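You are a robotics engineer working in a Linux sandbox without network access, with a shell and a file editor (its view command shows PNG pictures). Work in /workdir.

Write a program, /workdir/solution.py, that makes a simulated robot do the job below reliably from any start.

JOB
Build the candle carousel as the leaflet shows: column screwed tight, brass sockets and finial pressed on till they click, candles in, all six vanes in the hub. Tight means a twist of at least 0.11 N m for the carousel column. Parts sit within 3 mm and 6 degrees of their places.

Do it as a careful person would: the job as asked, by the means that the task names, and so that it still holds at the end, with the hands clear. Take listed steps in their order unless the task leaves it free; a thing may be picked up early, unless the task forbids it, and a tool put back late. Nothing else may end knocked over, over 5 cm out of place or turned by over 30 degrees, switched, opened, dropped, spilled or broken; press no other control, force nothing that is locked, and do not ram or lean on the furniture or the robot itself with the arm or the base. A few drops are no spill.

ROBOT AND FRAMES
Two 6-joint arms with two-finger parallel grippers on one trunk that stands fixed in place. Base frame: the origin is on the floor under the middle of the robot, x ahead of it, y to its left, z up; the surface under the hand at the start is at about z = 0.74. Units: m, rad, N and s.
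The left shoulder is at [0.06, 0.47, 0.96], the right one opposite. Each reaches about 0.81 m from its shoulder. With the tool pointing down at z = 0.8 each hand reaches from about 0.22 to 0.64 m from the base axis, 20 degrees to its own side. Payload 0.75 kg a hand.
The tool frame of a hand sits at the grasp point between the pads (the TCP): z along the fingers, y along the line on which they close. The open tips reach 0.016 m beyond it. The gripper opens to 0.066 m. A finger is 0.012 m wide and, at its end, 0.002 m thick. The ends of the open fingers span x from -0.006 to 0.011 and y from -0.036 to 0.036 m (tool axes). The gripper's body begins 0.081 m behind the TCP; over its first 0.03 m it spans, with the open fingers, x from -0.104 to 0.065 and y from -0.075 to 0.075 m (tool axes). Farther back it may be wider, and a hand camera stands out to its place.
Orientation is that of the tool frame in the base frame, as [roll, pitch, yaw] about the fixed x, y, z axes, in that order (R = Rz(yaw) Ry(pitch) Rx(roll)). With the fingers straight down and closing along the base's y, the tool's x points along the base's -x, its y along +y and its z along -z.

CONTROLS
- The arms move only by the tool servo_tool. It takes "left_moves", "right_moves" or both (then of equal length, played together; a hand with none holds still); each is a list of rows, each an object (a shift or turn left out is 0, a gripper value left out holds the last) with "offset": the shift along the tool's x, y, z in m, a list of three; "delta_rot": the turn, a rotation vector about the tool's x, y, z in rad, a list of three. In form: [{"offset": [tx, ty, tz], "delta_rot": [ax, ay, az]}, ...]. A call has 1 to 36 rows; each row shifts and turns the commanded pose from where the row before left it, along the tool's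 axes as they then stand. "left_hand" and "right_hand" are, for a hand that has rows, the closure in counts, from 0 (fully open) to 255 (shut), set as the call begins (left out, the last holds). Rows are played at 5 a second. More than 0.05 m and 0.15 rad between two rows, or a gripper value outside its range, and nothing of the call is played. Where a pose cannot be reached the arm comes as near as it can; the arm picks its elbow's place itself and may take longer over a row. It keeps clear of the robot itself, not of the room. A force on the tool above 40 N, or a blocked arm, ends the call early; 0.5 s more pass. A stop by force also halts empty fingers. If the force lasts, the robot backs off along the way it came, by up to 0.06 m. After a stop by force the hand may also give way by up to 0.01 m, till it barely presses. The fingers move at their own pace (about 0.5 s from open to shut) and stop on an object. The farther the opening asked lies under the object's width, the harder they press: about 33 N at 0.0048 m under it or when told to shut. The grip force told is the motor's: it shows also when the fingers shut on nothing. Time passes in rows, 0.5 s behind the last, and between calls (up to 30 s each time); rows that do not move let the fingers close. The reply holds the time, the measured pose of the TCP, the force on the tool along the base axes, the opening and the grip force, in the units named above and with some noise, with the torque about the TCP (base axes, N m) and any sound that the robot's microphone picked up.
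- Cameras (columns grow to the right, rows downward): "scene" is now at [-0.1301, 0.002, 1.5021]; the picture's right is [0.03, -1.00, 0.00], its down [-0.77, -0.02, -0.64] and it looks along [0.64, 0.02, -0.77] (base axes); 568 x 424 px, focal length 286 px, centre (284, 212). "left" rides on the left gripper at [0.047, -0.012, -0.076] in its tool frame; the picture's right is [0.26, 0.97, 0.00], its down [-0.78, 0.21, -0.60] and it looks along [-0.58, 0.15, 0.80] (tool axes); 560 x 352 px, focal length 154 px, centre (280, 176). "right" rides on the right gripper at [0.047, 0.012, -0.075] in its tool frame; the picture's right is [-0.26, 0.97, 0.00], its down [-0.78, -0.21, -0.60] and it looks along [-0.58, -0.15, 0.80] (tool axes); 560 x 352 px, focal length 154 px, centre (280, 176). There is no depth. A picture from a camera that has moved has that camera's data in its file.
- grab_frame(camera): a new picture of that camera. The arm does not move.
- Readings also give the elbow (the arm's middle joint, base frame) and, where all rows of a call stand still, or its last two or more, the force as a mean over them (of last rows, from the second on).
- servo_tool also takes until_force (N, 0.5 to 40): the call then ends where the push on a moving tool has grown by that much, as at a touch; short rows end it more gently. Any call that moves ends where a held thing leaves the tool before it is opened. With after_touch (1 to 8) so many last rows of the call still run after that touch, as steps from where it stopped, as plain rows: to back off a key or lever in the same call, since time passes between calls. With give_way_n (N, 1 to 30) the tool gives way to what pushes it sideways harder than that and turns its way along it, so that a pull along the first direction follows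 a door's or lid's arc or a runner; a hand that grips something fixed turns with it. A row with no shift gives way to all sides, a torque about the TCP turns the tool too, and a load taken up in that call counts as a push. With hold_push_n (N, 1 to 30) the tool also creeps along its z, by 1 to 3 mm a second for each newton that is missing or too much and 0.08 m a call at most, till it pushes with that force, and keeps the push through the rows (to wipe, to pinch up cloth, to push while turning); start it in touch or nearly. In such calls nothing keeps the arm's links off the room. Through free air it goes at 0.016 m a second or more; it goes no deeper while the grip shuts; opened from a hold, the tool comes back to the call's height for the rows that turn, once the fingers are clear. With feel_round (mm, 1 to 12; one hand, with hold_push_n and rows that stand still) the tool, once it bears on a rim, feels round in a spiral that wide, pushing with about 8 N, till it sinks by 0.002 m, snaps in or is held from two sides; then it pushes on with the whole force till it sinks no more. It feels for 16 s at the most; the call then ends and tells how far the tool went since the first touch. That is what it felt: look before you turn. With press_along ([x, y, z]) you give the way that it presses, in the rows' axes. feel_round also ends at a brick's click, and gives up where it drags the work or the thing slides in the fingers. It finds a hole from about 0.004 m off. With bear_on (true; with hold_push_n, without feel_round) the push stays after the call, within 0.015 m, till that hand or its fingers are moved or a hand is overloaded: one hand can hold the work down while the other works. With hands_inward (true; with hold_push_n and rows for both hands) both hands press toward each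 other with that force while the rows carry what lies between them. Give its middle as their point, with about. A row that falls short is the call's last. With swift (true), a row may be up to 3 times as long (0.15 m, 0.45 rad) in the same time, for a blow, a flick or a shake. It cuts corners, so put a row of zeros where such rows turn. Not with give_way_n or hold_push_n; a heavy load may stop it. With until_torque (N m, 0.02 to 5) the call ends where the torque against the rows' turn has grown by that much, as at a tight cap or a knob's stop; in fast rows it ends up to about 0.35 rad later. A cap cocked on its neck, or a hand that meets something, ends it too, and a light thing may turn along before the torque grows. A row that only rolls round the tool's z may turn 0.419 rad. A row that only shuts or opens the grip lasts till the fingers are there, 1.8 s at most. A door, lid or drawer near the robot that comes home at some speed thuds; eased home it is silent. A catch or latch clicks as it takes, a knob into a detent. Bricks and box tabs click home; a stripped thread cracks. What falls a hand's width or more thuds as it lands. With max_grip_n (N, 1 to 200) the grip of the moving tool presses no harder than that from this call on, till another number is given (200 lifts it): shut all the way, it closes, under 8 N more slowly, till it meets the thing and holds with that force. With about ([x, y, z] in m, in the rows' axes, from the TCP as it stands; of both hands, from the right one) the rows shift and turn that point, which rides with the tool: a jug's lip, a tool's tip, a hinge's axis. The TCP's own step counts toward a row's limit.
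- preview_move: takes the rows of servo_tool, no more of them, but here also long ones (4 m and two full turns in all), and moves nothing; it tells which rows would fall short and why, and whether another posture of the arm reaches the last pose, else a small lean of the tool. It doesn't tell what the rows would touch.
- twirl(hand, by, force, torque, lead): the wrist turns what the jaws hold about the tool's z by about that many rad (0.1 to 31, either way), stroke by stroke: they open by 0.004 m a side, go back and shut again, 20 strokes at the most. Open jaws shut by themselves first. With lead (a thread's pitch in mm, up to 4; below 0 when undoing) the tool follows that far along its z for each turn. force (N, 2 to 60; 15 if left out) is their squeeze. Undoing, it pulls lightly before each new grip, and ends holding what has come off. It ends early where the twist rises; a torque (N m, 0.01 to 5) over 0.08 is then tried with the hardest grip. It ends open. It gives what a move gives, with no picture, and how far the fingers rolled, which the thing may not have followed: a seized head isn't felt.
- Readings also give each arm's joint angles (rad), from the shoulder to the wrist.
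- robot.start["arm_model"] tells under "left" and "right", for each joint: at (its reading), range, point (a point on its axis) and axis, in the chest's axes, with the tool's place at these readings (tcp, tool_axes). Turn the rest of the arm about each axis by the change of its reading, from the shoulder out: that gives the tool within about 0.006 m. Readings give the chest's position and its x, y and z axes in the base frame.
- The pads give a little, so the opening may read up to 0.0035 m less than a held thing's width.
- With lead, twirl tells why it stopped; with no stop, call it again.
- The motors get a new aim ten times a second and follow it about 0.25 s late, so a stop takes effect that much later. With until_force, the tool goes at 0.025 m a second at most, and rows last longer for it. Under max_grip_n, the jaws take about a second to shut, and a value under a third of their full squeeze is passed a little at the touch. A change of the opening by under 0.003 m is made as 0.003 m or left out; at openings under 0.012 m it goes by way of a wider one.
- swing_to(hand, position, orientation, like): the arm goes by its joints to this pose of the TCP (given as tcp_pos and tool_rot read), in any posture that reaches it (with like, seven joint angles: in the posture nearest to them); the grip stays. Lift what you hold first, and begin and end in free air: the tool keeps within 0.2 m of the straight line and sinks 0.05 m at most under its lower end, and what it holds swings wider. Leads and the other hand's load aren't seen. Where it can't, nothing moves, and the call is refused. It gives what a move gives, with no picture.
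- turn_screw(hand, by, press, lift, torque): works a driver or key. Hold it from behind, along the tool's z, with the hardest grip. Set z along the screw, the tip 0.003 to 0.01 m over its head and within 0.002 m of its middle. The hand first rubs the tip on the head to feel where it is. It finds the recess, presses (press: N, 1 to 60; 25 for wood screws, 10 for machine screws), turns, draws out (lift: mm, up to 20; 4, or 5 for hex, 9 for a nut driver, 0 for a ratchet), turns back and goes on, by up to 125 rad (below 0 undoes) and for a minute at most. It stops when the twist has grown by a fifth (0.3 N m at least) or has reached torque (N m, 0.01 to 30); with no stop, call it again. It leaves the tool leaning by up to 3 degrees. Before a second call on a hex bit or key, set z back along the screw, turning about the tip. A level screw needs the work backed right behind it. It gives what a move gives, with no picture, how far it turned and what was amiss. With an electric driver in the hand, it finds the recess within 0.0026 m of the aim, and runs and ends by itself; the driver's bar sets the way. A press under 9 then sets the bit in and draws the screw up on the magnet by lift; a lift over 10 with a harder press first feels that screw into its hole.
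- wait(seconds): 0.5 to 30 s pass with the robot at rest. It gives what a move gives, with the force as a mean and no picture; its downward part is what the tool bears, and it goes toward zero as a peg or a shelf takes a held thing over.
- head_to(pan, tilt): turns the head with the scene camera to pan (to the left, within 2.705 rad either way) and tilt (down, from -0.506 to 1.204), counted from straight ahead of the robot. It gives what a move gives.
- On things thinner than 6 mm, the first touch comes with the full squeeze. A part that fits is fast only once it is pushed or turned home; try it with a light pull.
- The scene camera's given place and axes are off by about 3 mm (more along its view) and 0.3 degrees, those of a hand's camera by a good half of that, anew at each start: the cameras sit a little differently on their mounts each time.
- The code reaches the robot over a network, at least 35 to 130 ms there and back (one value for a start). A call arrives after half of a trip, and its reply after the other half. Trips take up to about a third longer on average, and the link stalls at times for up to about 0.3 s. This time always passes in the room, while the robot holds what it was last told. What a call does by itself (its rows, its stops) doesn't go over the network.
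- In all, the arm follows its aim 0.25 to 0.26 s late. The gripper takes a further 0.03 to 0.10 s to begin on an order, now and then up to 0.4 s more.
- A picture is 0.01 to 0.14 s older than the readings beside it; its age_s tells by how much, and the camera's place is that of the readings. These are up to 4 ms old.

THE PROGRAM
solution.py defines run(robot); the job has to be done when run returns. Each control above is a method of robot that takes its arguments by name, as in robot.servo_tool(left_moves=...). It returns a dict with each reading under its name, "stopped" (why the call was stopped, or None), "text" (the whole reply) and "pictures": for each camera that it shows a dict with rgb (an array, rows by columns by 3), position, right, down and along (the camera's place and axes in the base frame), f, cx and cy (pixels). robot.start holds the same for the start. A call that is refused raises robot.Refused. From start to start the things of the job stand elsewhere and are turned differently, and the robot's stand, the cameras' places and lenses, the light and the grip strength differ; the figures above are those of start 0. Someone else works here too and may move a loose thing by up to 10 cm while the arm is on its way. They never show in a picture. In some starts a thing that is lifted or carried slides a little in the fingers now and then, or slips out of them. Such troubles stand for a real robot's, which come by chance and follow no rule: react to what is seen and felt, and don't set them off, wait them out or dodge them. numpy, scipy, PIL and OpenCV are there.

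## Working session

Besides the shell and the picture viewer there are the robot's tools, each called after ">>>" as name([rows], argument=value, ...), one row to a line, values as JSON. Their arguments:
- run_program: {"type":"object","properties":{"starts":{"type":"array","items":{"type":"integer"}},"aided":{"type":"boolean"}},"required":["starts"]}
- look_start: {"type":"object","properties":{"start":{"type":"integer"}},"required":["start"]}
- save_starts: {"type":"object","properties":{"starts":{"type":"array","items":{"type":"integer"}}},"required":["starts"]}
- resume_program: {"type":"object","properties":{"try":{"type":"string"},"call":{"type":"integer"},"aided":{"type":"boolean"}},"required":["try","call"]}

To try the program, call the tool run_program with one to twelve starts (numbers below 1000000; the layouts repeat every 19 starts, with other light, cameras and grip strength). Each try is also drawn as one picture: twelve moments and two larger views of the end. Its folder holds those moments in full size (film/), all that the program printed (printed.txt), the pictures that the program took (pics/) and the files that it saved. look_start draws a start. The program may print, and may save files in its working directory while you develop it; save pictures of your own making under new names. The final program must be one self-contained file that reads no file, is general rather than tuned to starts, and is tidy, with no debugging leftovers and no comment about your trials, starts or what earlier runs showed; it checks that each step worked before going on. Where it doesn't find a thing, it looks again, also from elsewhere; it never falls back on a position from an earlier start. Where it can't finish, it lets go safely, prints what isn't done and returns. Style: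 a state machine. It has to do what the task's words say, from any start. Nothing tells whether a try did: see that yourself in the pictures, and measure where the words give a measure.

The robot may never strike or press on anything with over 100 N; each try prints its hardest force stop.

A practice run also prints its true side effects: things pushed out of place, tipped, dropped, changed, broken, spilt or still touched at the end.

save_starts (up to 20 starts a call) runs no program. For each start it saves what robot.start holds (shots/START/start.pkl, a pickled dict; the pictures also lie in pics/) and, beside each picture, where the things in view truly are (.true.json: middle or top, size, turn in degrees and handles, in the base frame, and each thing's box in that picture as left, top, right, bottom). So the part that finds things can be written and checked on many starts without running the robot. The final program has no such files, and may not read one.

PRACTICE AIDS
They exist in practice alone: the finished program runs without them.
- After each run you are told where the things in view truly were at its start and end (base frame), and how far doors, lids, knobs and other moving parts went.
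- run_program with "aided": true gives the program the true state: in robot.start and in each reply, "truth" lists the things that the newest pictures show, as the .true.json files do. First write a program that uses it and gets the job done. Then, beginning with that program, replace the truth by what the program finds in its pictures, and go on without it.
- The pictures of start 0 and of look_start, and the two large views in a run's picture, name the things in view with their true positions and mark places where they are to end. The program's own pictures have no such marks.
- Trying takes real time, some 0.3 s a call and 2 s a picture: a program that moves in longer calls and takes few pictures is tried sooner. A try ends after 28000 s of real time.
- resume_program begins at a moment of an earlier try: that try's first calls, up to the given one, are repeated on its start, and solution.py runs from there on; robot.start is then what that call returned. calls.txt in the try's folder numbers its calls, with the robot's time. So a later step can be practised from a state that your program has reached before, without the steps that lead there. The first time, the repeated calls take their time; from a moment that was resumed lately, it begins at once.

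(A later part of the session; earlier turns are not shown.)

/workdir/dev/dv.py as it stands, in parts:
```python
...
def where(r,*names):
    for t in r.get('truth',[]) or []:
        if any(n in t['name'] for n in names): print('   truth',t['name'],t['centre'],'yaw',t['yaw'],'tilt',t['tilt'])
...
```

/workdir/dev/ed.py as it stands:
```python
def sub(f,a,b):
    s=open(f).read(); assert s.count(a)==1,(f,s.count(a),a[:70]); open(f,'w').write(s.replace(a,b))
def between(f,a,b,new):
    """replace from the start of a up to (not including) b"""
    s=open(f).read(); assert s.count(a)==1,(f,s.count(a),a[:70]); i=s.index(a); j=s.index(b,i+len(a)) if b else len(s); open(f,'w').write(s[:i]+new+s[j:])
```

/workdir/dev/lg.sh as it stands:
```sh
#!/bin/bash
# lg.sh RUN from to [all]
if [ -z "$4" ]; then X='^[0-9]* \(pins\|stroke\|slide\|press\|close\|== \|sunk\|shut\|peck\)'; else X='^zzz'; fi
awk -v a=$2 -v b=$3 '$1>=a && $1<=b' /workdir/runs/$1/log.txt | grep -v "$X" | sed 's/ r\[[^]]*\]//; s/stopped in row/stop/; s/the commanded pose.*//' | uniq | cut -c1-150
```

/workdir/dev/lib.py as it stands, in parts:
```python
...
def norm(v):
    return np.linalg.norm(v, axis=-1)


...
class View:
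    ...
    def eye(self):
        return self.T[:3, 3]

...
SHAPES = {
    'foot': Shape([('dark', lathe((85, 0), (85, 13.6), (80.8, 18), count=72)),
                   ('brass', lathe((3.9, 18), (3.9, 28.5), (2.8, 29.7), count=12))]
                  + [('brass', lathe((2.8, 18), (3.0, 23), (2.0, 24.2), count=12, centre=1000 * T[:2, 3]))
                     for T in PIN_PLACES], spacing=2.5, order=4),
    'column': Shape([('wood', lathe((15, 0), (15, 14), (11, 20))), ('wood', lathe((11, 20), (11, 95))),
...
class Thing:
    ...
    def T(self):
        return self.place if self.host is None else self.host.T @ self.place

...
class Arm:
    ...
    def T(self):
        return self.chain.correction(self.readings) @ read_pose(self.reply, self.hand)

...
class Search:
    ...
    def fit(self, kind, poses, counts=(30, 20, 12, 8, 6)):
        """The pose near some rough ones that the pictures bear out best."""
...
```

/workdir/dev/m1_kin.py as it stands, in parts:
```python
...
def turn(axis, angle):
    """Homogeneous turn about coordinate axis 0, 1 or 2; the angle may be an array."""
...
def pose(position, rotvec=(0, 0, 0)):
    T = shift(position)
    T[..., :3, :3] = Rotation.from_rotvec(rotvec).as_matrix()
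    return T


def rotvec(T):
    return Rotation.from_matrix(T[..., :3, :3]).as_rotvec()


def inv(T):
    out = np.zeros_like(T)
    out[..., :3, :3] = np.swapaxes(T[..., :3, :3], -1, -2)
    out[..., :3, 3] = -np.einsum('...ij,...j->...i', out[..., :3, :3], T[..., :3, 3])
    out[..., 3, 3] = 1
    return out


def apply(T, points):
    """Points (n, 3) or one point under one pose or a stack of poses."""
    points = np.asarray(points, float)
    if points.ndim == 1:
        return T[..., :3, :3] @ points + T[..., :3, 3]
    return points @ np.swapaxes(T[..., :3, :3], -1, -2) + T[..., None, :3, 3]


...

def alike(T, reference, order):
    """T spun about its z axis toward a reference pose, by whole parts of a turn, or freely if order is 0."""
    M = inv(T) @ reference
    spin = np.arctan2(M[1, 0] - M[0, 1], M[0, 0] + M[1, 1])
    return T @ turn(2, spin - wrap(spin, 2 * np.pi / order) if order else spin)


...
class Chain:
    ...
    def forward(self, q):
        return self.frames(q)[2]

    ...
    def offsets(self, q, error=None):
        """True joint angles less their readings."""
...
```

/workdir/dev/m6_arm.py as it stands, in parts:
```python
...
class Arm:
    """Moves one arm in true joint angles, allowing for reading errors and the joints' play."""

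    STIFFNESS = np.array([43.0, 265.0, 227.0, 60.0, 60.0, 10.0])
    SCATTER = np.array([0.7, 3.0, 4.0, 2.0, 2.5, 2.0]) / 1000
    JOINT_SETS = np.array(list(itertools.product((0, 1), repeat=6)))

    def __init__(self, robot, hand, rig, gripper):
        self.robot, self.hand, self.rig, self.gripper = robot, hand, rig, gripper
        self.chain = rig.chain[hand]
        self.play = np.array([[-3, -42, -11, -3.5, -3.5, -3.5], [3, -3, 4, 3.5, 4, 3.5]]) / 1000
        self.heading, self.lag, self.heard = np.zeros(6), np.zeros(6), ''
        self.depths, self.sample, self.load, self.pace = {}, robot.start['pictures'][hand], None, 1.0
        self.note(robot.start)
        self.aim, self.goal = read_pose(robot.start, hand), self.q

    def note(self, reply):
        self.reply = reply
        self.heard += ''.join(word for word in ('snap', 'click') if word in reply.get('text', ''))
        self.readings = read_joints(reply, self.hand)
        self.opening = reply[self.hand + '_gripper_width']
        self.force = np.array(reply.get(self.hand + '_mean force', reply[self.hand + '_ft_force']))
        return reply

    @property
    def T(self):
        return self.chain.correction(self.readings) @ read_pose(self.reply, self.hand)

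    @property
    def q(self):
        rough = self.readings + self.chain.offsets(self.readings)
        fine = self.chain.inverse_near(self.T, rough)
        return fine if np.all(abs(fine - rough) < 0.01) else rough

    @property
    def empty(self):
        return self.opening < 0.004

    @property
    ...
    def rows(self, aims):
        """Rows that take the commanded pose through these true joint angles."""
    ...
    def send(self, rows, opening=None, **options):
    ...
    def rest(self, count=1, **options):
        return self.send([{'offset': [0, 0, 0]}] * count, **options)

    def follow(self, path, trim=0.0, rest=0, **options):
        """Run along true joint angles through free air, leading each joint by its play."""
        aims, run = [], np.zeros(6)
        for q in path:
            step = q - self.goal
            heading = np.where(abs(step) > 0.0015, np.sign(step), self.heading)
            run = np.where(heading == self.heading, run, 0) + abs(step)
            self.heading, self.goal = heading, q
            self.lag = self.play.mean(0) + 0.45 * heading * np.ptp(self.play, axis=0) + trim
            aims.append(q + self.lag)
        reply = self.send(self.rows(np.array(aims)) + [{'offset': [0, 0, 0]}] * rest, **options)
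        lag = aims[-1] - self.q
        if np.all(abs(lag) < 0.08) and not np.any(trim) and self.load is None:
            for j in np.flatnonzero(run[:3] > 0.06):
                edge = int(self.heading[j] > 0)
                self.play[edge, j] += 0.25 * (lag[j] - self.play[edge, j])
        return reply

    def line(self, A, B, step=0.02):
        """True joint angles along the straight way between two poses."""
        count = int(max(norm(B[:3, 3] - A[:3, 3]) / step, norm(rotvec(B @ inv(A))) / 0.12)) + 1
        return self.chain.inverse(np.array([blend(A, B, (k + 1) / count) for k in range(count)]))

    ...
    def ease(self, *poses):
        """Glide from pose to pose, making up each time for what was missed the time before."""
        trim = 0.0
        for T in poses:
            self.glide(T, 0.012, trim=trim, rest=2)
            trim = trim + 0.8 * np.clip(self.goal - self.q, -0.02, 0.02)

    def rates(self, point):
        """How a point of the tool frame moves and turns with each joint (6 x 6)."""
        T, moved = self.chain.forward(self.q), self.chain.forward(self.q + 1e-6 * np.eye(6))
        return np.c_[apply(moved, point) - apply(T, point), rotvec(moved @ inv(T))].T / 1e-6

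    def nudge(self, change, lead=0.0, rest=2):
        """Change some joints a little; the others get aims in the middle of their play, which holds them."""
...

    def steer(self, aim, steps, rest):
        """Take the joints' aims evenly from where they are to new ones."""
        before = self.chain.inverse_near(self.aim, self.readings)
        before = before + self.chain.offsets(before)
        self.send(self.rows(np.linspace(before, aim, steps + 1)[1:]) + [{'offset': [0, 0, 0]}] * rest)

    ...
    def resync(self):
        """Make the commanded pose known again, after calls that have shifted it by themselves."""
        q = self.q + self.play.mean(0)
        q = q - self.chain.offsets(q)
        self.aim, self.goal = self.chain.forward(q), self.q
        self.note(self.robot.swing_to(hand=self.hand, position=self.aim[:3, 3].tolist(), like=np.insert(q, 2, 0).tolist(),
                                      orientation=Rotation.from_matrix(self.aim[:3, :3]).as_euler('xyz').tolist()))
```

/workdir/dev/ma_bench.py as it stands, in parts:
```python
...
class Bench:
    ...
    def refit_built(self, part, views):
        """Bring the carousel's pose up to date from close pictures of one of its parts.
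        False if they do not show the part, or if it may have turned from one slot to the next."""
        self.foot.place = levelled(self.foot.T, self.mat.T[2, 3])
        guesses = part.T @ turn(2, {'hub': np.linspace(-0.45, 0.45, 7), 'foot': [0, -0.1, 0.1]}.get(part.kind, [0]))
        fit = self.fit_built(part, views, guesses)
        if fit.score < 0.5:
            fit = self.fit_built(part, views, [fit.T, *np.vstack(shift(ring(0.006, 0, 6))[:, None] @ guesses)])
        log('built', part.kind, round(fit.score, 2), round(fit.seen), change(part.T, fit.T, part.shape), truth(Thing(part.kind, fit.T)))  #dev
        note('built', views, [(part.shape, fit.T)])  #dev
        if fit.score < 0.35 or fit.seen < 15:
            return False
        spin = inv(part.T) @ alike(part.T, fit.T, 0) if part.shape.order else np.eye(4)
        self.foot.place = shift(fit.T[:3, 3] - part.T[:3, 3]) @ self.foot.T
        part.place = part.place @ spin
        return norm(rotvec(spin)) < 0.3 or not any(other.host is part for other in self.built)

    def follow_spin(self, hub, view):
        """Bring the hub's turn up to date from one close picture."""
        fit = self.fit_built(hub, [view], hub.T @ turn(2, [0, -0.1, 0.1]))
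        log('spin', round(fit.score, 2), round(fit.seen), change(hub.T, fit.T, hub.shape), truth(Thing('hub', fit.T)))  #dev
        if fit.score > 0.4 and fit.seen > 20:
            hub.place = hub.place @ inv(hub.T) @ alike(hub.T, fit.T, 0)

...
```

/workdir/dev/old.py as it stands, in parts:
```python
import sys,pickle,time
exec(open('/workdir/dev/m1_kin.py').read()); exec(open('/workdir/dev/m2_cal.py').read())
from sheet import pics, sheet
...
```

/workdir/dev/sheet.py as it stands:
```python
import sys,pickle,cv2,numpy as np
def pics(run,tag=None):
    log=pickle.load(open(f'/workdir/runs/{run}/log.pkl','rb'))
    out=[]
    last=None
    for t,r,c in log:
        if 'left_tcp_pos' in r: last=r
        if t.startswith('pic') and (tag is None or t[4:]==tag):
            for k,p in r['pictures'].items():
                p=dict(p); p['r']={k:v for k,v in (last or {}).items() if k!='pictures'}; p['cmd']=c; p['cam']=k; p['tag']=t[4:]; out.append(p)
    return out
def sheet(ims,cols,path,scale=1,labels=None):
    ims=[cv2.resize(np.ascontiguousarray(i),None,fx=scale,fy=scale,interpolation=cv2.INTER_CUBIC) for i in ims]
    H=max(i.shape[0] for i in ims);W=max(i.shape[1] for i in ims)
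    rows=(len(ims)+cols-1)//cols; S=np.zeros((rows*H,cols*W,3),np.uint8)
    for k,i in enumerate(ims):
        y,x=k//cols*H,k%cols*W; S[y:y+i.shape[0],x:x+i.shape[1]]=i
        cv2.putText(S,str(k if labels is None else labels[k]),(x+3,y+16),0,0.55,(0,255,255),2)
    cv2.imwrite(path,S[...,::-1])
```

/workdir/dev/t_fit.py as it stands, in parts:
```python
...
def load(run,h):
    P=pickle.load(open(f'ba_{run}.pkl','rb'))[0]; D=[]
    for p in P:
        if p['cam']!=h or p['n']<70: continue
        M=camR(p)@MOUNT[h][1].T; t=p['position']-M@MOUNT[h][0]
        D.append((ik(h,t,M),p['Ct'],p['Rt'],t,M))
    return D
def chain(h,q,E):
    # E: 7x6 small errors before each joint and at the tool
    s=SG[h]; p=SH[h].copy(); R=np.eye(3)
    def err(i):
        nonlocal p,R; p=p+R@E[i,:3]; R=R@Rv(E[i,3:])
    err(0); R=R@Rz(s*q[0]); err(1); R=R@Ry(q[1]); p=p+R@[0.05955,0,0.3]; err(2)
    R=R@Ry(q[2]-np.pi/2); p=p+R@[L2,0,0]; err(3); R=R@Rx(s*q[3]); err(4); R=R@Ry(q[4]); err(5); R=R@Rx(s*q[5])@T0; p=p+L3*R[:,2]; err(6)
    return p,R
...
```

```bash
cd /workdir/dev; cat >> t_042.py <<'EOF'
print()
for run in('21','24'):
  for a in range(0,80,10):
    o=[]
    for tag in('up','sink'):
        S=[r for r in rows_ if r[2]==tag and r[0]==run and a<=r[1]<a+10]
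        o.append(f"{tag} dq {np.array([r[5] for r in S]).mean(0).round(1)} lag {np.array([r[4]-r[5] for r in S]).mean(0).round(1)[1:3]}")
    print(run,a,*o)
EOF
python3 t_042.py | tail -17; head -c 1500 ../runs/042_start21/calls.txt
```

```text
21 0 up dq [ -0.7 -10.5   0.3   1.6   1.4  -0.7] lag [-39.7  -7.8] sink dq [ 0.2 11.   0.2  0.  -0.4  0.2] lag [-3.2 -7.7]
21 10 up dq [ -0.1 -12.5  -2.2   0.3   3.2   0. ] lag [-42.8  -5.2] sink dq [ 0.1 12.3  0.4  0.   0.  -0.2] lag [-4.6 -6.8]
21 20 up dq [ -0.1 -12.2  -1.5   0.2   3.    0.4] lag [-42.7  -6.1] sink dq [ 0.1 12.9 -0.5 -0.8 -0.3 -0.2] lag [-5.1 -5.8]
21 30 up dq [ -0.4 -13.3  -3.4   0.1   5.2  -0.6] lag [-45.8  -4.1] sink dq [ 0.2 14.5 -2.  -1.8  1.7  0.5] lag [-6.7 -5.6]
21 40 up dq [ -0.2 -14.3  -6.8  -0.8   8.1   0.4] lag [-47.8  -0.6] sink dq [ 0.5 14.5 -2.1 -2.   4.   0.1] lag [-6.8 -3.3]
21 50 up dq [  0.8 -15.2  -5.5  -2.1   6.    0.2] lag [-47.   -2.1] sink dq [ 0.6 15.9 -3.1 -2.   1.8  0.5] lag [-7.8 -5.8]
21 60 up dq [  0.4 -15.2  -7.4  -3.1   7.    0.6] lag [-47.5  -0.4] sink dq [ 0.7 15.7 -1.  -3.1  0.7  0.8] lag [-7.4 -6.5]
21 70 up dq [  3.8 -27.1 -19.6  -6.9  12.9   1.5] lag [-52.2  12.2] sink dq [  3.6  25.6 -17.2  -7.   10.5   2. ] lag [-17.3  11.3]
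24 0 up dq [  0.6 -12.8  -1.3  -0.1   2.3   0. ] lag [-41.4  -6.3] sink dq [-0.  11.1 -0.2 -0.5  0.3  0. ] lag [-3.3 -6.9]
24 10 up dq [  0.4 -11.9  -0.9  -0.8   2.3   0.2] lag [-41.4  -6.7] sink dq [-0.  12.6 -0.  -0.9  0.1  0.1] lag [-4.9 -9. ]
24 20 up dq [  1.  -11.5  -1.2  -1.6   3.3   0.5] lag [-42.5  -6.4] sink dq [-0.1 11.4  0.9 -0.6 -1.3 -0.3] lag [-3.5 -7.5]
24 30 up dq [  0.3 -12.5  -1.2  -1.4   3.3   0.7] lag [-41.4  -6.3] sink dq [-0.5 13.1  0.3 -0.5 -0.4 -0.3] lag [-4.9 -8.1]
24 40 up dq [  0.3 -13.9  -2.6  -1.6   5.6  -0. ] lag [-45.   -4.9] sink dq [ 0.5 14.  -0.5 -1.7  2.3  0.5] lag [-5.8 -6.8]
24 50 up dq [  0.9 -16.   -5.1  -1.8   9.    0.4] lag [-45.5  -2.3] sink dq [ 0.3 16.5 -0.7 -0.7  5.3 -0.8] lag [-8.4 -5. ]
24 60 up dq [  0.4 -18.6  -9.3  -1.7  10.6   0. ] lag [-48.7   1.7] sink dq [ 0.2 19.6 -6.5 -0.7  7.6  0.2] lag [-11.6  -1.8]
24 70 up dq [  1.4 -23.9 -20.8  -1.9  14.9   1.7] lag [-54.5  13.3] sink dq [  0.2  24.3 -13.   -0.4  10.    2.4] lag [-16.6   7.1]
1 1.2 s swing_to
2 3.4 s servo_tool
3 4.5 s servo_tool
4 5.7 s servo_tool
5 6.9 s servo_tool
6 8.0 s servo_tool
7 9.8 s servo_tool
8 11.4 s servo_tool
9 13.0 s servo_tool
10 14.5 s servo_tool
11 17.1 s servo_tool
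12 19.7 s servo_tool
13 22.3 s servo_tool
14 24.8 s servo_tool
15 26.0 s servo_tool
16 27.1 s servo_tool
17 28.3 s servo_tool
18 29.5 s servo_tool
19 31.1 s servo_tool
20 32.6 s servo_tool
21 34.2 s servo_tool
22 35.8 s servo_tool
23 38.3 s servo_tool
24 40.9 s servo_tool
25 43.5 s servo_tool
26 46.0 s servo_tool
27 47.2 s servo_tool
28 48.4 s servo_tool
29 49.6 s servo_tool
30 50.7 s servo_tool
31 52.3 s servo_tool
32 53.9 s servo_tool
33 55.4 s servo_tool
34 57.1 s servo_tool
35 59.6 s servo_tool
36 62.2 s servo_tool
37 64.8 s servo_tool
38 67.3 s servo_tool
39 68.5 s servo_tool
40 69.7 s servo_tool
41 70.8 s servo_tool
42 72.0 s servo_tool
43 73.6 s servo_tool
44 75.2 s servo_tool
45 76.7 s servo_tool
46 78.3 s servo_tool
47 80.9 s servo_tool
48 83.4 s servo_tool
49 86.0 s servo_tool
50 88.6 s servo_tool
51 89.7 s servo_tool
52 90.9 s servo_tool
53 92.1 s servo_tool
54 93.2 s servo_tool
55 94.8 s servo_tool
56 96.4 s servo_tool
57 98.0 s servo_tool
58 99.5 s servo_tool
59 102.1 s servo_tool
60 104.7 s servo_tool
61 107.2 s servo_tool
62 109.8 s servo_tool
63 111.0 s servo_tool
64 112.1 s servo_tool
65 113.3 s servo_tool
66 114.5 s servo_tool
67 116.0 s servo_tool
68 117.6 s servo_tool
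69 119.2 s servo_tool
70 120.8 s servo_tool
71 123.3 s servo_tool
72 125.9 s ser
```

```bash
cd /workdir/dev; awk '$1>=1100 && $1<=1480' ../runs/038_start21/log.txt | grep -v "slide\|sunk\|== \|shut\|audit" | cut -c1-140 | head -90
```

```text
1108 peck [0.8 -1.2] [1.4 -3.4 15.7] tool [-3.7 0.1 0.5]
1110 held 0.57 44 d[0. -0. -0.] r[0. -0. 0.] w 8.9 TRUE d[-7.  1.6 -0.9] tilt 2/3 yaw -70/-70
1110 spin 0.64 81 d[0.1 -0.1 -0. ] r[-0.  0. -0.2] TRUE d[-7.  2.3 0.2] tilt 2/0 yaw -10/-130
1113 peck [0.8 -1.2] [-0. -1.7 15.7] tool [-1.6 -0.6 0.2]
1115 held 0.6 44 d[0.1 -0. -0. ] r[0. -0. 0.] w 8.9 TRUE d[-6.8 1.3 -0.5] tilt 2/3 yaw -70/-70
1115 spin 0.66 79 d[0.1 -0.  0.2] r[-0.  0. -0.5] TRUE d[-7.  2.2 0. ] tilt 2/0 yaw -11/-130
1122 held 0.51 44 d[0.2 0. 0.2] r[0. -0.1 0. ] w 8.9 TRUE d[-6.9 1.2 -1.1] tilt 2/3 yaw -70/-70
1122 built hub 0.61 217 d[0.1 -0.2 0.6] r[-0.  0.1 0.1] TRUE d[-7.  2.4 0.4] tilt 2/0 yaw -11/-130
1134 peck [0. 0.] [-0.5 -0.1 15.8] tool [0.1 -0.5 -0. ]
1136 held 0.6 44 d[-0. -0. 0.] r[0. 0. 0.] w 8.9 TRUE d[-7.  1.4 -1.3] tilt 2/3 yaw -70/-70
1136 spin 0.65 81 d[-0.1 0.1 0.1] r[-0.  0. -1.1] TRUE d[-6.9 2.3 0.3] tilt 2/0 yaw -12/-131
1141 peck [0.5 -0.5] [-0. -1.1 14.9] tool [-1.1 -0.4 0.1]
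1143 held 0.6 44 d[-0. -0. 0.] r[0. 0. 0.] w 8.9 TRUE d[-6.8 1.5 -0.9] tilt 3/3 yaw -71/-71
1143 spin 0.6 90 d[-0.4 -0.4 -0.6] r[0.  0. -6.4] TRUE d[-6.6 2.8 1. ] tilt 1/0 yaw -18/-138
1149 peck [0. 1.] [-0.7 0.4 15.6] tool [0.6 -0.6 -0.1]
1151 held 0.61 47 d[-0. -0.  0.1] r[0. -0.1 0. ] w 8.9 TRUE d[-7.5 1.7 -0.3] tilt 2/3 yaw -78/-78
1151 spin 0.63 82 d[-0.1 0.1 0.1] r[-0.  0. -2.2] TRUE d[-6.9 2.3 0.3] tilt 2/0 yaw -21/-140
1156 peck [0.8 0.5] [2.1 -1.4 15.1] tool [-1.7 1.8 0.2]
1158 held 0.59 45 d[-0.2 -0. -0. ] r[0. 0.1 0. ] w 8.9 TRUE d[-6.6 2. -1. ] tilt 3/3 yaw -80/-80
1158 spin 0.69 81 d[-0.1 0.4 0.1] r[-0.  0. -2.4] TRUE d[-6.9 2.  0.3] tilt 2/0 yaw -23/-142
1163 peck [0.8 0.5] [0.4 -0.3 16.1] tool [-0.3 0.4 0. ]
1165 held 0.58 45 d[-0. -0.  0.1] r[0. 0. 0.] w 8.9 TRUE d[-6.7 1.2 -0.8] tilt 2/3 yaw -82/-82
1165 spin 0.68 81 d[0.1 0.2 0.4] r[0.  0. -0.1] TRUE d[-7.1 2.2 -0. ] tilt 2/0 yaw -23/-142
1172 held 0.54 47 d[-0.1 0.  0.3] r[0. -0. 0.] w 8.9 TRUE d[-6.9 1.9 -0.2] tilt 2/3 yaw -82/-82
1172 built hub 0.65 198 d[-0.  0.2 0.7] r[0.  0.1 -0.1] TRUE d[-7.  2.2 0.4] tilt 2/0 yaw -23/-142
1186 peck [0. 0.] [-0.8 -0.7 14.3] tool [-0.5 -0.9 0.1]
1188 held 0.6 47 d[0.2 -0.  0.2] r[0. -0.1 -0. ] w 8.9 TRUE d[-6.5 0.9 -0.7] tilt 3/3 yaw -82/-82
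1188 spin 0.67 83 d[0.2 0.2 0.2] r[-0.  0. -1.9] TRUE d[-7.2 2.  0.2] tilt 2/0 yaw -24/-144
1200 peck [0.2 0.5] [-1.2 -0.2 15.8] tool [-0.1 -1.2 0. ]
1202 held 0.59 47 d[0.2 -0.  0.1] r[0. -0. -0.] w 8.9 TRUE d[-6.9 1.6 -0.6] tilt 2/3 yaw -84/-84
1202 spin 0.62 86 d[0.1 0.2 0.2] r[-0.  0. -3.6] TRUE d[-7.1 2.1 1.2] tilt 3/0 yaw -28/-148
1217 peck [0.2 0.5] [-1.1 -1.2 15.7] tool [-1.2 -1.1 0.2]
1219 held 0.58 48 d[0.1 -0.  0.1] r[0. 0. -0.] w 8.9 TRUE d[-7.4 1.5 -0.3] tilt 2/3 yaw -88/-88
1219 spin 0.65 81 d[0.2 -0.1 0.1] r[-0.  0. -2.1] TRUE d[-7.2 2.4 1.3] tilt 3/0 yaw -30/-150
1228 peck [0.2 0.5] [0. -0.1 15. ] tool [-0.1 0.  0. ]
1230 held 0.58 47 d[0.2 -0.  0.2] r[0. -0. -0.] w 8.9 TRUE d[-7.4 1.3 -0.1] tilt 2/3 yaw -90/-90
1230 spin 0.69 81 d[-0. -0.1 0.2] r[-0.  0. -0.5] TRUE d[-7.  2.3 1.1] tilt 3/0 yaw -31/-150
1235 peck [0. 1.2] [-0.6 1.1 15.5] tool [1.1 -0.6 -0.1]
1237 held 0.57 47 d[0.2 -0.  0.1] r[0. 0. -0.] w 8.9 TRUE d[-7.  1.7 -0. ] tilt 2/3 yaw -91/-91
1237 spin 0.66 83 d[0.3 0.1 0.2] r[0.  0. -0.1] TRUE d[-7.3 2.1 1.1] tilt 3/0 yaw -31/-151
1240 held 0.62 46 d[-0.2 -0.1 0.1] r[0.  0.1 -0. ] w 8.9 TRUE d[-6.  2.1 -1.3] tilt 30/30 yaw 68/68
1245 down [-0.1 -4.6 1.3]
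1248 plan vane 1.8 w9.8 R28@[-126 -44]t30(0.9) R7(0.2)
1254 refit vane [(1.46)] d[-0.1 0.5 0.4] r[-0.1 -0.3 0.1]
1254 plan vane 0.8 w9.8 R28@[-126 -43]t30(-0.1) R7(0.2)
1258 close 0.67 0.55 d[0.1 -0.1 -0.1] r[-0.2 -0.6 0.2]
1273 held 0.64 45 d[0.8 -0.4 -1.7] r[-0.1 -1.9 -0.3] w 8.9 TRUE d[-6.2 2.6 -0.5] tilt 30/30 yaw 69/69
1279 held 0.63 45 d[0. -0. -0.1] r[0. -0.1 0. ] w 8.9 TRUE d[-7.8 2.2 -0.6] tilt 3/3 yaw 149/149
1279 built hub 0.65 198 d[0.4 -0.2 0.8] r[-0.  0.1 -0.2] TRUE d[-7.4 2.4 1.2] tilt 2/0 yaw -31/-151
1288 peck [0. 0.] [-1.5 -0.9 12.8] tool [-0.8 1.6 0.1]
1290 held 0.68 45 d[0.4 -0.  0. ] r[0. 0.1 0. ] w 8.9 TRUE d[-7.8 2.3 -0.2] tilt 4/3 yaw 149/149
1290 spin 0.64 89 d[0.1 -0.2 -1. ] r[-0.  0.  6.5] TRUE d[-7.4 2.6 1.2] tilt 2/0 yaw -24/-144
1297 peck [0.2 0. ] [-0.5 -0.8 12. ] tool [-0.1 0.9 0. ]
1299 held 0.64 45 d[0.2 -0.  0.2] r[0. 0.1 0. ] w 8.9 TRUE d[-8.6 2.6 -0.5] tilt 4/3 yaw 156/156
1299 spin 0.68 93 d[-0.3 -0.6 2.9] r[0. 0. 3.9] TRUE d[-7.1 2.1 2.3] tilt 2/0 yaw -21/-140
1308 peck [0.2 0.2] [-1.1 -1.1 12. ] tool [-0.7 1.5 0.1]
1310 held 0.66 44 d[0.3 -0. -0. ] r[0.  0.6 -0. ] w 8.9 TRUE d[-8.5 2.3 -0.8] tilt 4/3 yaw 160/160
1310 spin 0.59 95 d[-0.5 0. -1.1] r[-0. -0. 11.9] TRUE d[-6.9 2.4 1.3] tilt 1/0 yaw -8/-128
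1325 peck [0.5 0.2] [-0.1 -1.8 11.9] tool [0.2 1.8 -0. ]
1327 held 0.63 44 d[0.4 -0.  0. ] r[0. 0.7 0. ] w 8.9 TRUE d[-8.3 2.3 -1. ] tilt 4/3 yaw 171/171
1327 spin 0.59 93 d[-0.1 0.1 -0.9] r[-0.  0. 10.6] TRUE d[-7.3 2.4 1.2] tilt 2/0 yaw 2/-118
1342 peck [0.2 0.5] [0. -1.7 16.4] tool [-0.  1.7 0. ]
1344 held 0.63 44 d[0. 0. 0.1] r[0. 0. 0.] w 8.9 TRUE d[-7.9 2. -0.5] tilt 4/3 yaw -178/-178
1344 spin 0.67 88 d[-0.4 0.5 -1.8] r[-0. -0. -1.1] TRUE d[-6.9 2.  3. ] tilt 2/0 yaw 1/-119
1351 held 0.62 44 d[-0.4 -0.  0. ] r[0. 0.2 0. ] w 8.9 TRUE d[-8.  2.1 0.1] tilt 4/3 yaw -179/-179
1351 built hub 0.55 240 d[0.2 0.7 0. ] r[-0. -0. -0.6] TRUE d[-7.6 1.8 2. ] tilt 2/0 yaw 1/-120
1367 peck [0. 0.] [-1.2 -2.7 13.1] tool [-1.3 3.  0.1]
1369 held 0.57 44 d[0.2 -0. -0.2] r[0. 0.9 0. ] w 8.9 TRUE d[-8.2 2.2 0. ] tilt 4/4 yaw -180/-180
1369 spin 0.23 103 d[0.7 -1.3 -0.7] r[-0. -0. -2.9] TRUE d[-8.3 3.1 1.7] tilt 2/0 yaw 4/-122
1376 peck [0. 0.] [-0.8 -1. 14. ] tool [-0.9 1.1 0.1]
1378 held 0.56 44 d[-0.1 -0.  0. ] r[0. 0.1 0. ] w 8.9 TRUE d[-7.8 1.9 0.1] tilt 4/3 yaw -180/-180
1378 spin 0.23 94 d[0.7 0. -1.1] r[-0. -0.  0.1] TRUE d[-8.3 1.8 3.1] tilt 2/0 yaw 4/-119
1383 peck [0.2 0.2] [-1.1 -0.9 13.7] tool [-1.3 1.  0.2]
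1385 held 0.58 44 d[-0. -0. 0.] r[0. 0.1 0. ] w 8.9 TRUE d[-8.  2.5 -0.6] tilt 4/3 yaw -179/-179
1385 spin 0.2 96 d[0.9 -0.1 -0.6] r[-0. -0.  0.1] TRUE d[-8.5 1.9 1.6] tilt 2/0 yaw 5/-119
1395 peck [0.5 0.2] [0.3 -2.1 12.7] tool [0.3 2.3 -0. ]
1397 held 0.6 44 d[0. -0. 0.] r[0. 0.1 0. ] w 8.9 TRUE d[-8.2 2.2 -0.3] tilt 4/3 yaw -179/-179
1397 spin 0.2 93 d[1.2 0.5 -0.3] r[0. -0.  0.2] TRUE d[-8.8 1.3 1.3] tilt 2/0 yaw 6/-119
1406 peck [0.5 0.2] [0.2 -1.2 12.2] tool [0.2 1.4 -0. ]
1408 held 0.61 44 d[0.2 0. -0.1] r[0. 0.1 0. ] w 8.9 TRUE d[-8.3 1.6 0.1] tilt 4/3 yaw -180/-180
1408 spin 0.23 97 d[1.1 0.5 -0.2] r[0.  0. -2.2] TRUE d[-8.7 1.3 1.2] tilt 2/0 yaw 4/-122
1415 held 0.62 44 d[-0.3 -0. -0.1] r[0. 0.3 0. ] w 8.9 TRUE d[-7.6 1.8 0.3] tilt 3/2 yaw -180/-180
1415 built hub 0.29 186 d[1.4 1.1 0.5] r[0. -0.  5.4] TRUE d[-8.9 0.7 0.5] tilt 2/0 yaw 4/-114
1427 mat 0.51 514 d[0.2 0. 0. ] r[0.  0. -0.1]
1427 align socket 0.53 296 10.3
1427 built hub 0.27 469 d[0.3 2.1 0.5] r[0.1 -0.  7.8] TRUE d[-6.7 0.3 0.5] tilt 2/0 yaw 4/-113
1427 align vane 0.41 349 3.9
1429 held 0.7 46 d[0. -0.1 -0.2] r[-0.  0.3 -0. ] w 8.9 TRUE d[-7.1 1.8 -1.3] tilt 30/30 yaw 79/79
1433 down [0.1 -3.6 0.6]
1436 plan vane 1.8 w9.8 R28@[-115 -25]t30(0.9) R8(0.9)
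```

```bash
cd /workdir/dev; ls -la /tmp/servo.pkl; cat > t_x.py <<'EOF'
from hooks import *
D=pickle.load(open('/tmp/servo.pkl','rb'))
S=[d for d in D if d['n']=='swing_to' and d['i']>10]
dq=np.array([d['q']-d['q0'] for d in S])*1e3
print(len(S),dq.mean(0).round(1),dq.std(0).round(1),np.percentile(abs(dq),90,axis=0).round(1))
# idle joint motion in sinks vs calls since resync
since={}; R=[]
for d in D:
    k=(d['run'],d['h'])
    since[k]=0 if d['n']=='swing_to' else since.get(k,0)+1
    if d['n']=='servo_tool' and d['mv']>3 and not d['stopped'] and norm(d['F'])<15:
        dq=d['q']-d['q0']; lag=(d['a']-d['q'])*1e3
        R.append((since[k],*lag,*np.sign(dq),d['run']))
R=np.array(R)
for a,b in[(0,20),(20,50),(50,100),(100,150),(150,200),(200,300),(300,400),(400,900)]:
    m=(R[:,0]>=a)&(R[:,0]<b)&np.all(abs(R[:,1:7])<90,1); print(a,b,m.sum(),np.median(R[m,1:7],0).round(1),R[m,1:7].std(0).round(1),set(R[m,-1].astype(int).tolist()))
EOF
python3 t_x.py
```

```text
-rw-r--r-- 1 agent agent 4116602 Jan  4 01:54 /tmp/servo.pkl
158 [ 0.9 -0.1 -0.2 -0.5  0.1  0.8] [1.7 0.7 1.8 1.8 1.6 2.3] [3.1 1.1 2.  2.5 2.1 4. ]
0 20 1272 [ 0.1 -8.3 -3.3 -0.1 -1.2 -0.3] [ 4.3 19.7 10.7  4.5  6.2  6.6] {32, 34, 19, 21, 24, 27, 29}
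20 50 468 [ -0.2 -24.3  -4.8   0.8   0.7  -0.6] [ 4.  19.7 10.4  4.   6.5  6.7] {32, 34, 19, 21, 24, 27, 29}
50 100 258 [ -0.2 -26.5  -7.   -0.3   1.8   0.5] [ 3.9 20.6 12.4  5.   7.5  6.5] {32, 34, 19, 21, 24, 27, 29}
100 150 137 [  0.2 -15.2  -8.   -0.1   1.1  -0.5] [ 4.3 22.2 13.6  3.9  7.8  5.4] {32, 34, 19, 21, 24, 27, 29}
150 200 103 [ -0.1 -28.4  -5.9  -0.2   1.8  -0.4] [ 3.3 21.  11.9  4.1  6.2  5.6] {34, 19, 21, 24, 27, 29}
200 300 180 [  0.4 -21.2  -4.5   0.3  -0.1  -1.3] [ 4.1 21.  13.8  4.3  8.   6.4] {32, 34, 19, 21, 24, 27, 29}
300 400 99 [  0.5 -23.   -3.4  -0.6  -1.6  -1.2] [ 4.2 19.8 12.3  4.3  7.9  6. ] {34, 19, 21, 24, 27, 29}
400 900 75 [ -0.6 -29.3  -7.1   0.3   0.7  -0.6] [ 3.4 20.5 13.   3.8  7.7  6.1] {24, 29, 19, 21}
```

```bash
cd /workdir/dev; cat v.py vv.py; python3 v.py 038_start21 1351 1415 1427
```

```text
import sys,cv2,glob,numpy as np
run=sys.argv[1]; rows=[]
for a in sys.argv[2:]:
    for f in sorted(glob.glob(f'/workdir/runs/{run}/n/{int(a):04d}_*.jpg')):
        im=cv2.imread(f)
        for k in range(im.shape[1]//299):
            t=cv2.resize(im[:,k*(im.shape[1]//(im.shape[1]//299)):][:,:300],(300,300)); cv2.rectangle(t,(0,0),(130,20),(0,0,0),-1); cv2.putText(t,f.split('/')[-1][:-4],(2,15),0,.5,(0,255,255),1); rows.append(t)
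rows+=[rows[0]*0]*(-len(rows)%4); cv2.imwrite('/workdir/v/a.png',np.vstack([np.hstack(rows[i:i+4]) for i in range(0,len(rows),4)]))
"""vv.py RUN size scale call... : crops of the hand pictures at these calls around the fingertips"""
import sys,pickle,cv2,numpy as np
from sheet import sheet
run=sys.argv[1]; S=int(sys.argv[2]); K=float(sys.argv[3]); want=[int(a) for a in sys.argv[4:]]
f=open(f'/workdir/runs/{run}/calls.pkl','rb'); i=-1; ims=[]
while i<max(want):
    n,k,r=pickle.load(f); i+=1
    if i in want and n=='grab_frame':
        im=r['pictures'][k['camera']]['rgb']
        if im.ndim<3: im=cv2.imdecode(im,1)
        if S: im=im[max(0,150-S):150+S,280-S:280+S]
        ims.append(cv2.resize(im,None,fx=K,fy=K,interpolation=cv2.INTER_CUBIC))
sheet(ims,min(len(ims),max(1,1250//ims[0].shape[1])),'/workdir/v/a.png')
```

View /workdir/v/a.png

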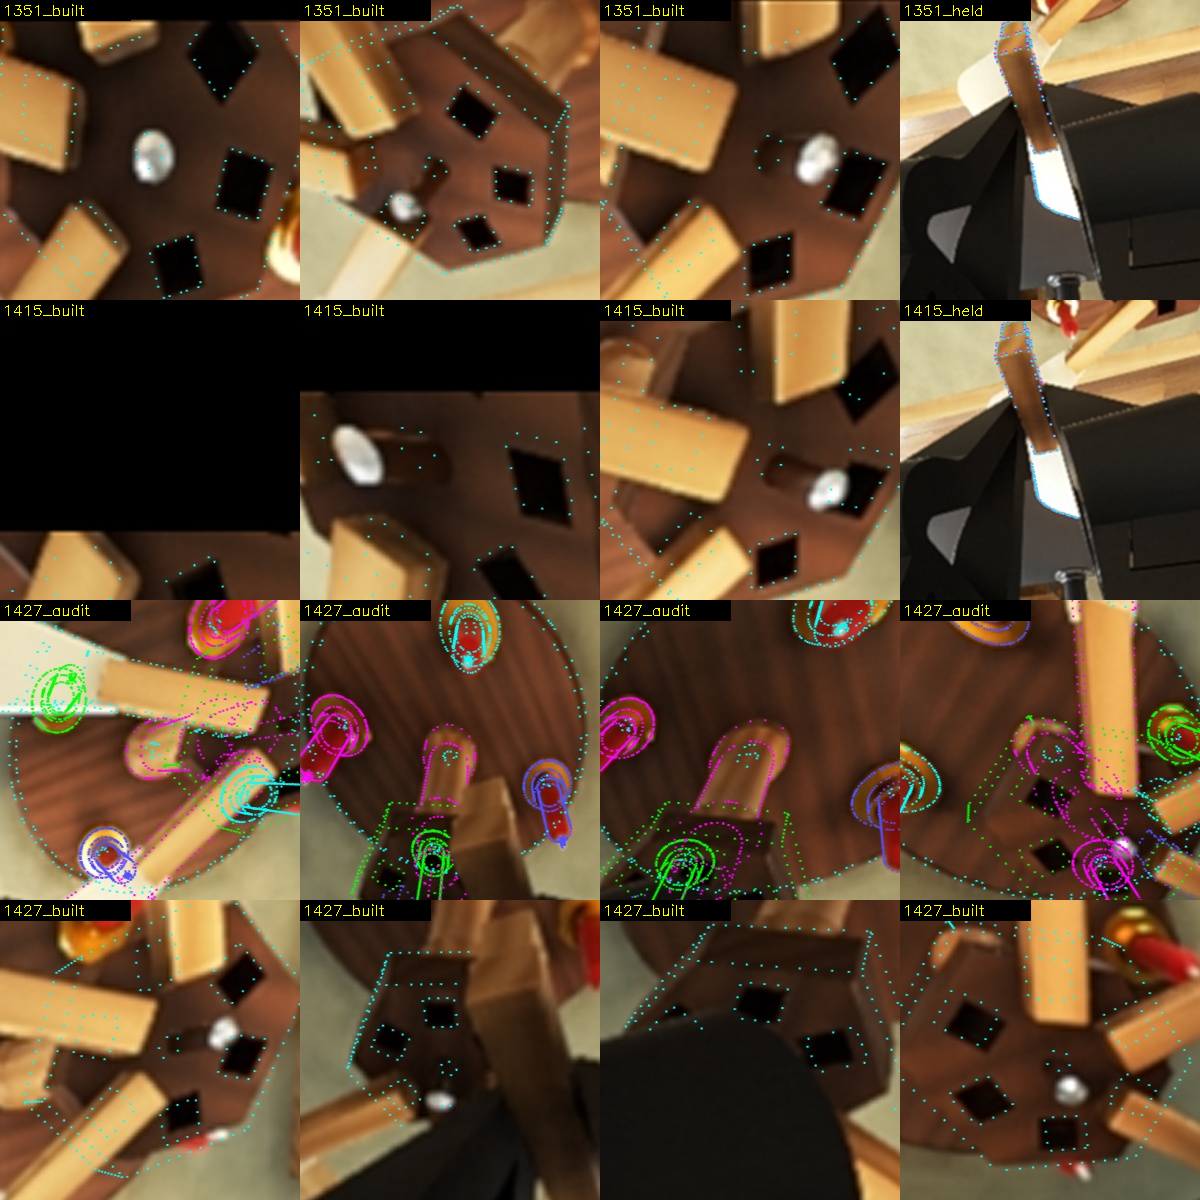

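```bash
cd /workdir/dev; cat > t_x.py <<'EOF'
from hooks import *
import glob
class Un(pickle.Unpickler):
    def persistent_load(s,i): return SHAPES[i[1]] if i[0]=='shape' else None
for s in (19,21,24,27,29,34):
    ck=sorted(glob.glob(f'/workdir/runs/038_start{s}/s/*.pkl')); o=[]
    for c in ck[len(ck)//2::3]:
        B,_,n=Un(open(c,'rb')).load(); hub=[p for p in B.bench.parts if p.kind=='hub'][0]
        e=abs(np.linalg.svd(hub.T[:3,:3])[1]-1).max(); l=max([abs(np.linalg.svd(p.T[:3,:3])[1]-1).max() for p in B.bench.loose]+[0])
        if e>1e-5 or l>1e-9: o.append(f"{n}:{e:.0e}/{l:.0e}")
    print(s,*o)
EOF
python3 t_x.py
```

```text
19
21 1273:5e-05/1e-15 1427:1e-01/1e-15 1471:1e-01/1e-15 1516:1e-01/1e-15 1570:1e-01/1e-15 1619:1e-01/1e-15
24 1402:5e-05/7e-16 1490:1e-03/4e-16 1571:1e-02/2e-16 1653:1e-01/2e-16 1737:4e-01/2e-16 1744:4e-01/2e-16 1760:4e-01/2e-16 1873:4e-01/2e-16 2024:4e-01/2e-16
27
29 1463:1e-03/4e-16 1546:3e-01/4e-16 1602:3e-01/4e-16 1674:3e-01/4e-16 1722:3e-01/4e-16
34
```

```bash
cd /workdir/dev; cat ed.py; cat > e1.py <<'EOF'
from ed import *
sub('m1_kin.py','''def alike(T, reference, order):
    """T spun about its z axis toward a reference pose, by whole parts of a turn, or freely if order is 0."""
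    M = inv(T) @ reference
    spin = np.arctan2(M[1, 0] - M[0, 1], M[0, 0] + M[1, 1])
''','''def spin_toward(T, reference):
    """The angle about its own z axis that brings T nearest to a reference pose."""
    M = inv(T) @ reference
    return np.arctan2(M[1, 0] - M[0, 1], M[0, 0] + M[1, 1])


def alike(T, reference, order):
    """T spun about its z axis toward a reference pose, by whole parts of a turn, or freely if order is 0."""
    spin = spin_toward(T, reference)
''')
f='m6_arm.py'
sub(f,'''    JOINT_SETS =''','''    PLAY = np.array([[-2.3, -24.4, -13.5, -2.3, -3, -2], [2.3, -0.8, -1.5, 2.3, 3, 2]]) / 1000
    JOINT_SETS =''')
sub(f,'''        self.play = np.array([[-3, -42, -11, -3.5, -3.5, -3.5], [3, -3, 4, 3.5, 4, 3.5]]) / 1000
''','')
sub(f,'''    @property
    def empty(self):''','''    @property
    def play(self):
        """The least and the most that the joints' aims can differ from them while they stay at rest."""
        return self.PLAY - np.outer([0.028, 0.006], np.eye(6)[1]) * max(np.sin(self.goal[1] + 0.2), 0)

    @property
    def empty(self):''')
between(f,'''        aims, run = [], np.zeros(6)''','''    def line(self''','''        aims = []
        for q in path:
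            self.heading, self.goal = np.where(abs(q - self.goal) > 0.0015, np.sign(q - self.goal), self.heading), q
            self.lag = self.play.mean(0) + 0.45 * self.heading * np.ptp(self.play, axis=0) + trim
            aims.append(q + self.lag)
        return self.send(self.rows(np.array(aims)) + [{'offset': [0, 0, 0]}] * rest, **options)

''')
sub(f,'''        trim = 0.0
        for T in poses:''','''        self.anchor()
        trim = 0.0
        for T in poses:''')
sub(f,'''    def steer(self''','''    def lift(self, point, level):
        """Raise a point of the tool frame to a level by the shoulder alone."""
        for extra in (0.0005, 0.0015, 0.003, 0.005):
            short = level - apply(self.T, point)[2]
            if short > 0.0005:
                self.nudge(np.eye(6)[1] * (short + extra) / self.rates(point)[2, 1])

    def steer(self''')
sub(f,'''        """Make the commanded pose known again, after calls that have shifted it by themselves."""
        q = self.q + self.play.mean(0)
        q = q - self.chain.offsets(q)
        self.aim, self.goal = self.chain.forward(q), self.q
''','''        """Start afresh from where the arm is."""
        self.goal = self.q
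        q = self.q + self.play.mean(0)
        self.aim = self.chain.forward(q - self.chain.offsets(q))
        self.anchor()

    def anchor(self):
        """Set the commanded pose outright, since a long chain of relative rows lets it wander."""
        q = self.readings
''')
f='ma_bench.py'
sub(f,'''        spin = inv(part.T) @ alike(part.T, fit.T, 0) if part.shape.order else np.eye(4)
''','''        spin = spin_toward(part.T, fit.T) if part.shape.order else 0.0
''')
sub(f,'''part.place @ spin
        return norm(rotvec(spin)) < 0.3''','''part.place @ turn(2, spin)
        return abs(spin) < 0.3''')
sub(f,'''hub.place @ inv(hub.T) @ alike(hub.T, fit.T, 0)''','''hub.place @ turn(2, spin_toward(hub.T, fit.T))''')
EOF
python3 e1.py; ./mk.sh; ./lg.sh 038_start29 1240 1330 | tail -52; cat t_audit.py
```

```text
def sub(f,a,b):
    s=open(f).read(); assert s.count(a)==1,(f,s.count(a),a[:70]); open(f,'w').write(s.replace(a,b))
def between(f,a,b,new):
    """replace from the start of a up to (not including) b"""
    s=open(f).read(); assert s.count(a)==1,(f,s.count(a),a[:70]); i=s.index(a); j=s.index(b,i+len(a)) if b else len(s); open(f,'w').write(s[:i]+new+s[j:])
1252 built hub 0.68 78 d[0.1 0. 0. ] TRUE d[-2.5 -0.6 1.1] tilt 2/0 yaw -23/37
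1252 check vane 0.74 196 d[0.1 1. 0.5] TRUE d[-2.7 0.7 2.1] tilt 3/3 yaw 157/157
1252 plan vane 7.0 w9.8 L7@[-135 320]t4(0.8) L28@[-118  19]t30(0.9) R29@[-118  19]t30(1.1) R17(0.3)
1260 refit vane [(1.25), (1.43)] d[-6.3 0.7 0.5]
1260 plan vane 6.2 w9.8 L3@[-141 321]t3(-0.0) L30@[-85 14]t30(1.0) R28@[-85 14]t30(1.2) R7(0.2)
1279 held 0.33 62 d[2.2 0. 4. ] w 9.0 TRUE d[-0.4 0.2 -3.1] tilt 3/6 yaw 4/6
1280   [1280 servo_tool t=1912.2] stop 11 (left hand): the held thing left the tool; 
1280 TROUBLE stop 11 (left hand): the held thing left the tool; 
1296 mat 0.07 655 d[10.8 0.2 -0. ]
1296 align socket 0.55 315 8.7
1296 built hub 0.62 161 d[1.1 0.2 1. ] TRUE d[-3.8 -0.  0.1] tilt 2/0 yaw -23/38
1296 align vane 0.68 496 -0.9
1296 audit vane True 0.52 169 d[0.2 0.3 0.3] TRUE d[-3.6 -0.4 1.2] tilt 3/3 yaw -23/-23
1296 audit vane False 0.18 83 d[1.1 0.1 0.1] TRUE d[49. 39.5 1.2] tilt 3/3 yaw -23/-83
1296 audit vane False 0.1 109 d[-0.4 -0.6 -0.3] TRUE d[-12.2 66.8  1.2] tilt 3/3 yaw 157/-143
1296 audit vane True 0.68 410 d[-0.3 0.9 0.8] TRUE d[-4.  1.3 1.2] tilt 3/3 yaw 157/157
1296 audit vane True 0.69 495 d[0.2 1.1 -0.3] TRUE d[-3.6 0.5 -1.8] tilt 4/3 yaw 97/97
1296 audit vane True 0.55 328 d[0.4 -0.1 -0.8] TRUE d[-3.4 0.1 -1.8] tilt 4/3 yaw 37/37
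1296 audit candle True 0.84 6 d[-0.5 -0.3 0. ] TRUE d[-4.  0.6 0.3] tilt 0/0
1296 audit candle True 0.78 135 d[-0.7 -0.9 -0.1] TRUE d[-3.2 0.2 0.3] tilt 0/0
1296 audit candle True 0.8 150 d[-1. -0.2 0.7] TRUE d[-3.6 0.3 0.3] tilt 0/0
1296 audit candle True 0.79 181 d[-1.2 0.7 -0.2] TRUE d[-3.5 0.8 0.3] tilt 0/0
1306 mat 0.06 546 d[6.6 -9. -0. ]
1306 found [('vane', (1.41))] of 1
1306 plan vane 5.7 w9.8 L6@[-105 254]t5(0.1) L28@[-27 -36]t30(1.1) R30@[-27 -36]t30(0.9) R3(0.9)
1312 refit vane [(1.26), (0.93)] d[-0.5 -0.  0.1]
1312 plan vane 4.7 w9.8 L6@[-105 254]t5(-0.9) L28@[-38 -8]t30(1.0) R28@[-38 -8]t30(0.9) R7(0.2)
1323 held 0.6 49 d[-0.3 -0. -0.1] w 8.8 TRUE d[-0.1 -0.3 0.4] tilt 4/5 yaw 2/2
1326 held 0.66 48 d[-0.2 -0.  0.2] w 8.8 TRUE d[-0.6 0.6 0.4] tilt 30/30 yaw 112/113
1329 down [-3.1 0.9 -0. ]
from ds import *
L=[]; lib.log=lambda *a:L.append(a)
for s in (20,23,25,26,28,33):
  for k,(n,B,views,tr,line) in enumerate(events(f'036_start{s}','audit foot',6)):
    if k>4 or (s==20 and k<3): continue
    be=B.bench; L.clear(); t0=time.time(); before=list(be.built); be.audit(views)
    out=f'{s} {n} {time.time()-t0:.0f}s '+' '.join(f"{a[0]}:{a[1] if a[0]=='mat' else a[2]}{a[3].split(' r')[0] if a[0]=='mat' else ''}" for a in L if a[0] in('mat','align','built'))
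    for h in be.built:
        t=[t for t in tr if h.kind in t['name']]; o=h.shape.order
        if o>1 and t: out+=f" {h.kind} err {(deg(np.arctan2(h.T[1,0],h.T[0,0]))-t[-1]['yaw']+180/o)%(360/o)-180/o:.0f}"
    out+='\n     '+' '.join(f"{a[1][:2].upper() if a[2] else a[1][:2]}{a[3]*100:.0f}" for a in L if a[0]=='audit')
    for p in be.parts[1:]:
        there=any(p.kind in t['name'].split()[-1] and norm(np.array(t['centre'])-p.middle)<.014 for t in tr)
        if there!=(p in be.built): out+=f' WRONG {p.kind} true={there}'
    print(out)
```

```bash
cd /workdir/dev; grep -h " mat " ../runs/038_start*/log.txt | cut -c1-50 | awk '{printf "%s:%s %s%s %s | ", $1,$3,$5,$6,$7} END{print ""}' | cut -c1-2500; python3 v.py 038_start29 1260 1264 1279
```

```text
406:0.44 d[0.40.4 -0.1] | 698:0.45 d[0.1-0.5 -0.1] | 1294:0.55 d[-0.2-0.2 0. | 1878:0.55 d[-0.30.1 -0. | 316:0.49 d[-0.10.3 -0. | 1427:0.51 d[0.20. 0. | 1471:0.53 d[0.10.2 0. | 1489:0.53 d[-0.1-0.4 0. | 1507:0.55 d[0.0.3 0. | 1551:0.52 d[0.1-0.5 -0. | 1570:0.54 d[-0.0.3 -0. | 1588:0.53 d[0.0.2 -0. | 1637:0.52 d[-0.10.1 0. | 1655:0.51 d[-0.-0.3 0. | 341:0.45 d[-0.10.3 0. | 676:0.5 d[0.1-0. -0. | 1719:0.47 d[-0.1-0.3 -0. | 1737:0.49 d[-0.10.3 -0. | 1773:0.54 d[0.3-0.4 -0. | 1823:0.51 d[-0.10.1 0. | 1873:0.49 d[-0.0. -0.] | 1924:0.5 d[-0.10.1 -0. | 1974:0.5 d[0.2-0.2 0. | 2024:0.5 d[-0.1-0.1 0. | 2074:0.51 d[-0.10.2 -0. | 84:0.55 d[-0.30.2 -0. | 344:0.57 d[0.20.3 0. | 1304:0.49 d[-0.-0.6 0.1] | 1891:0.52 d[0.0.5 0. | 331:0.51 d[-0.10.3 -0. | 647:0.48 d[0.1-0.2 -0.1] | 1296:0.07 d[10.80.2 -0. | 1306:0.06 d[6.6-9. -0. | 1564:0.13 d[16.14. 0. | 1583:0.12 d[17.76.3 -0. | 1602:0.11 d[7.66.3 -0. | 1623:0.07 d[7.8-5.9 -0. | 1674:0.09 d[4.75.2 -0. | 1713:0.15 d[20.55. 0. | 1772:0.09 d[2.6-5.2 0. | 1822:0.08 d[2.40.2 0. | 1873:0.09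 d[3.-4.6 0. | 115:0.44 d[0.20.1 -0. | 166:0.45 d[-0.1-0.1 0. | 216:0.44 d[-0.0.2 -0. | 379:0.37 d[0.4-2.2 -0. | 497:0.37 d[0.41.1 -0. | 529:0.39 d[-0.20.5 -0. | 551:0.42 d[-0.30.3 0.1] | 574:0.43 d[0.20.2 -0. | 624:0.44 d[-0.4-0.1 -0. | 927:0.35 d[0.7-1.3 0. | 950:0.43 d[0.60.1 -0. | 973:0.42 d[0.10.2 0. | 1024:0.45 d[-0.7-0.5 -0. | 313:0.49 d[-0.41.2 0. | 638:0.32 d[0.51.9 -0. | 650:0.28 d[0.70.3 -0. | 1373:0.35 d[-1.1-11.9 -0.1] | 1608:0.26 d[-0.610.2 0. | 1660:0.34 d[-0.66.6 0. | 1736:0.3 d[-0.433.6 -0. | 1759:0.33 d[-0.68.5 0. | 1782:0.36 d[-0.81.4 -0. | 1797:0.36 d[0.49.9 0. | 1812:0.45 d[-0.128.3 -0. | 1827:0.48 d[0.10.7 -0. | 
```

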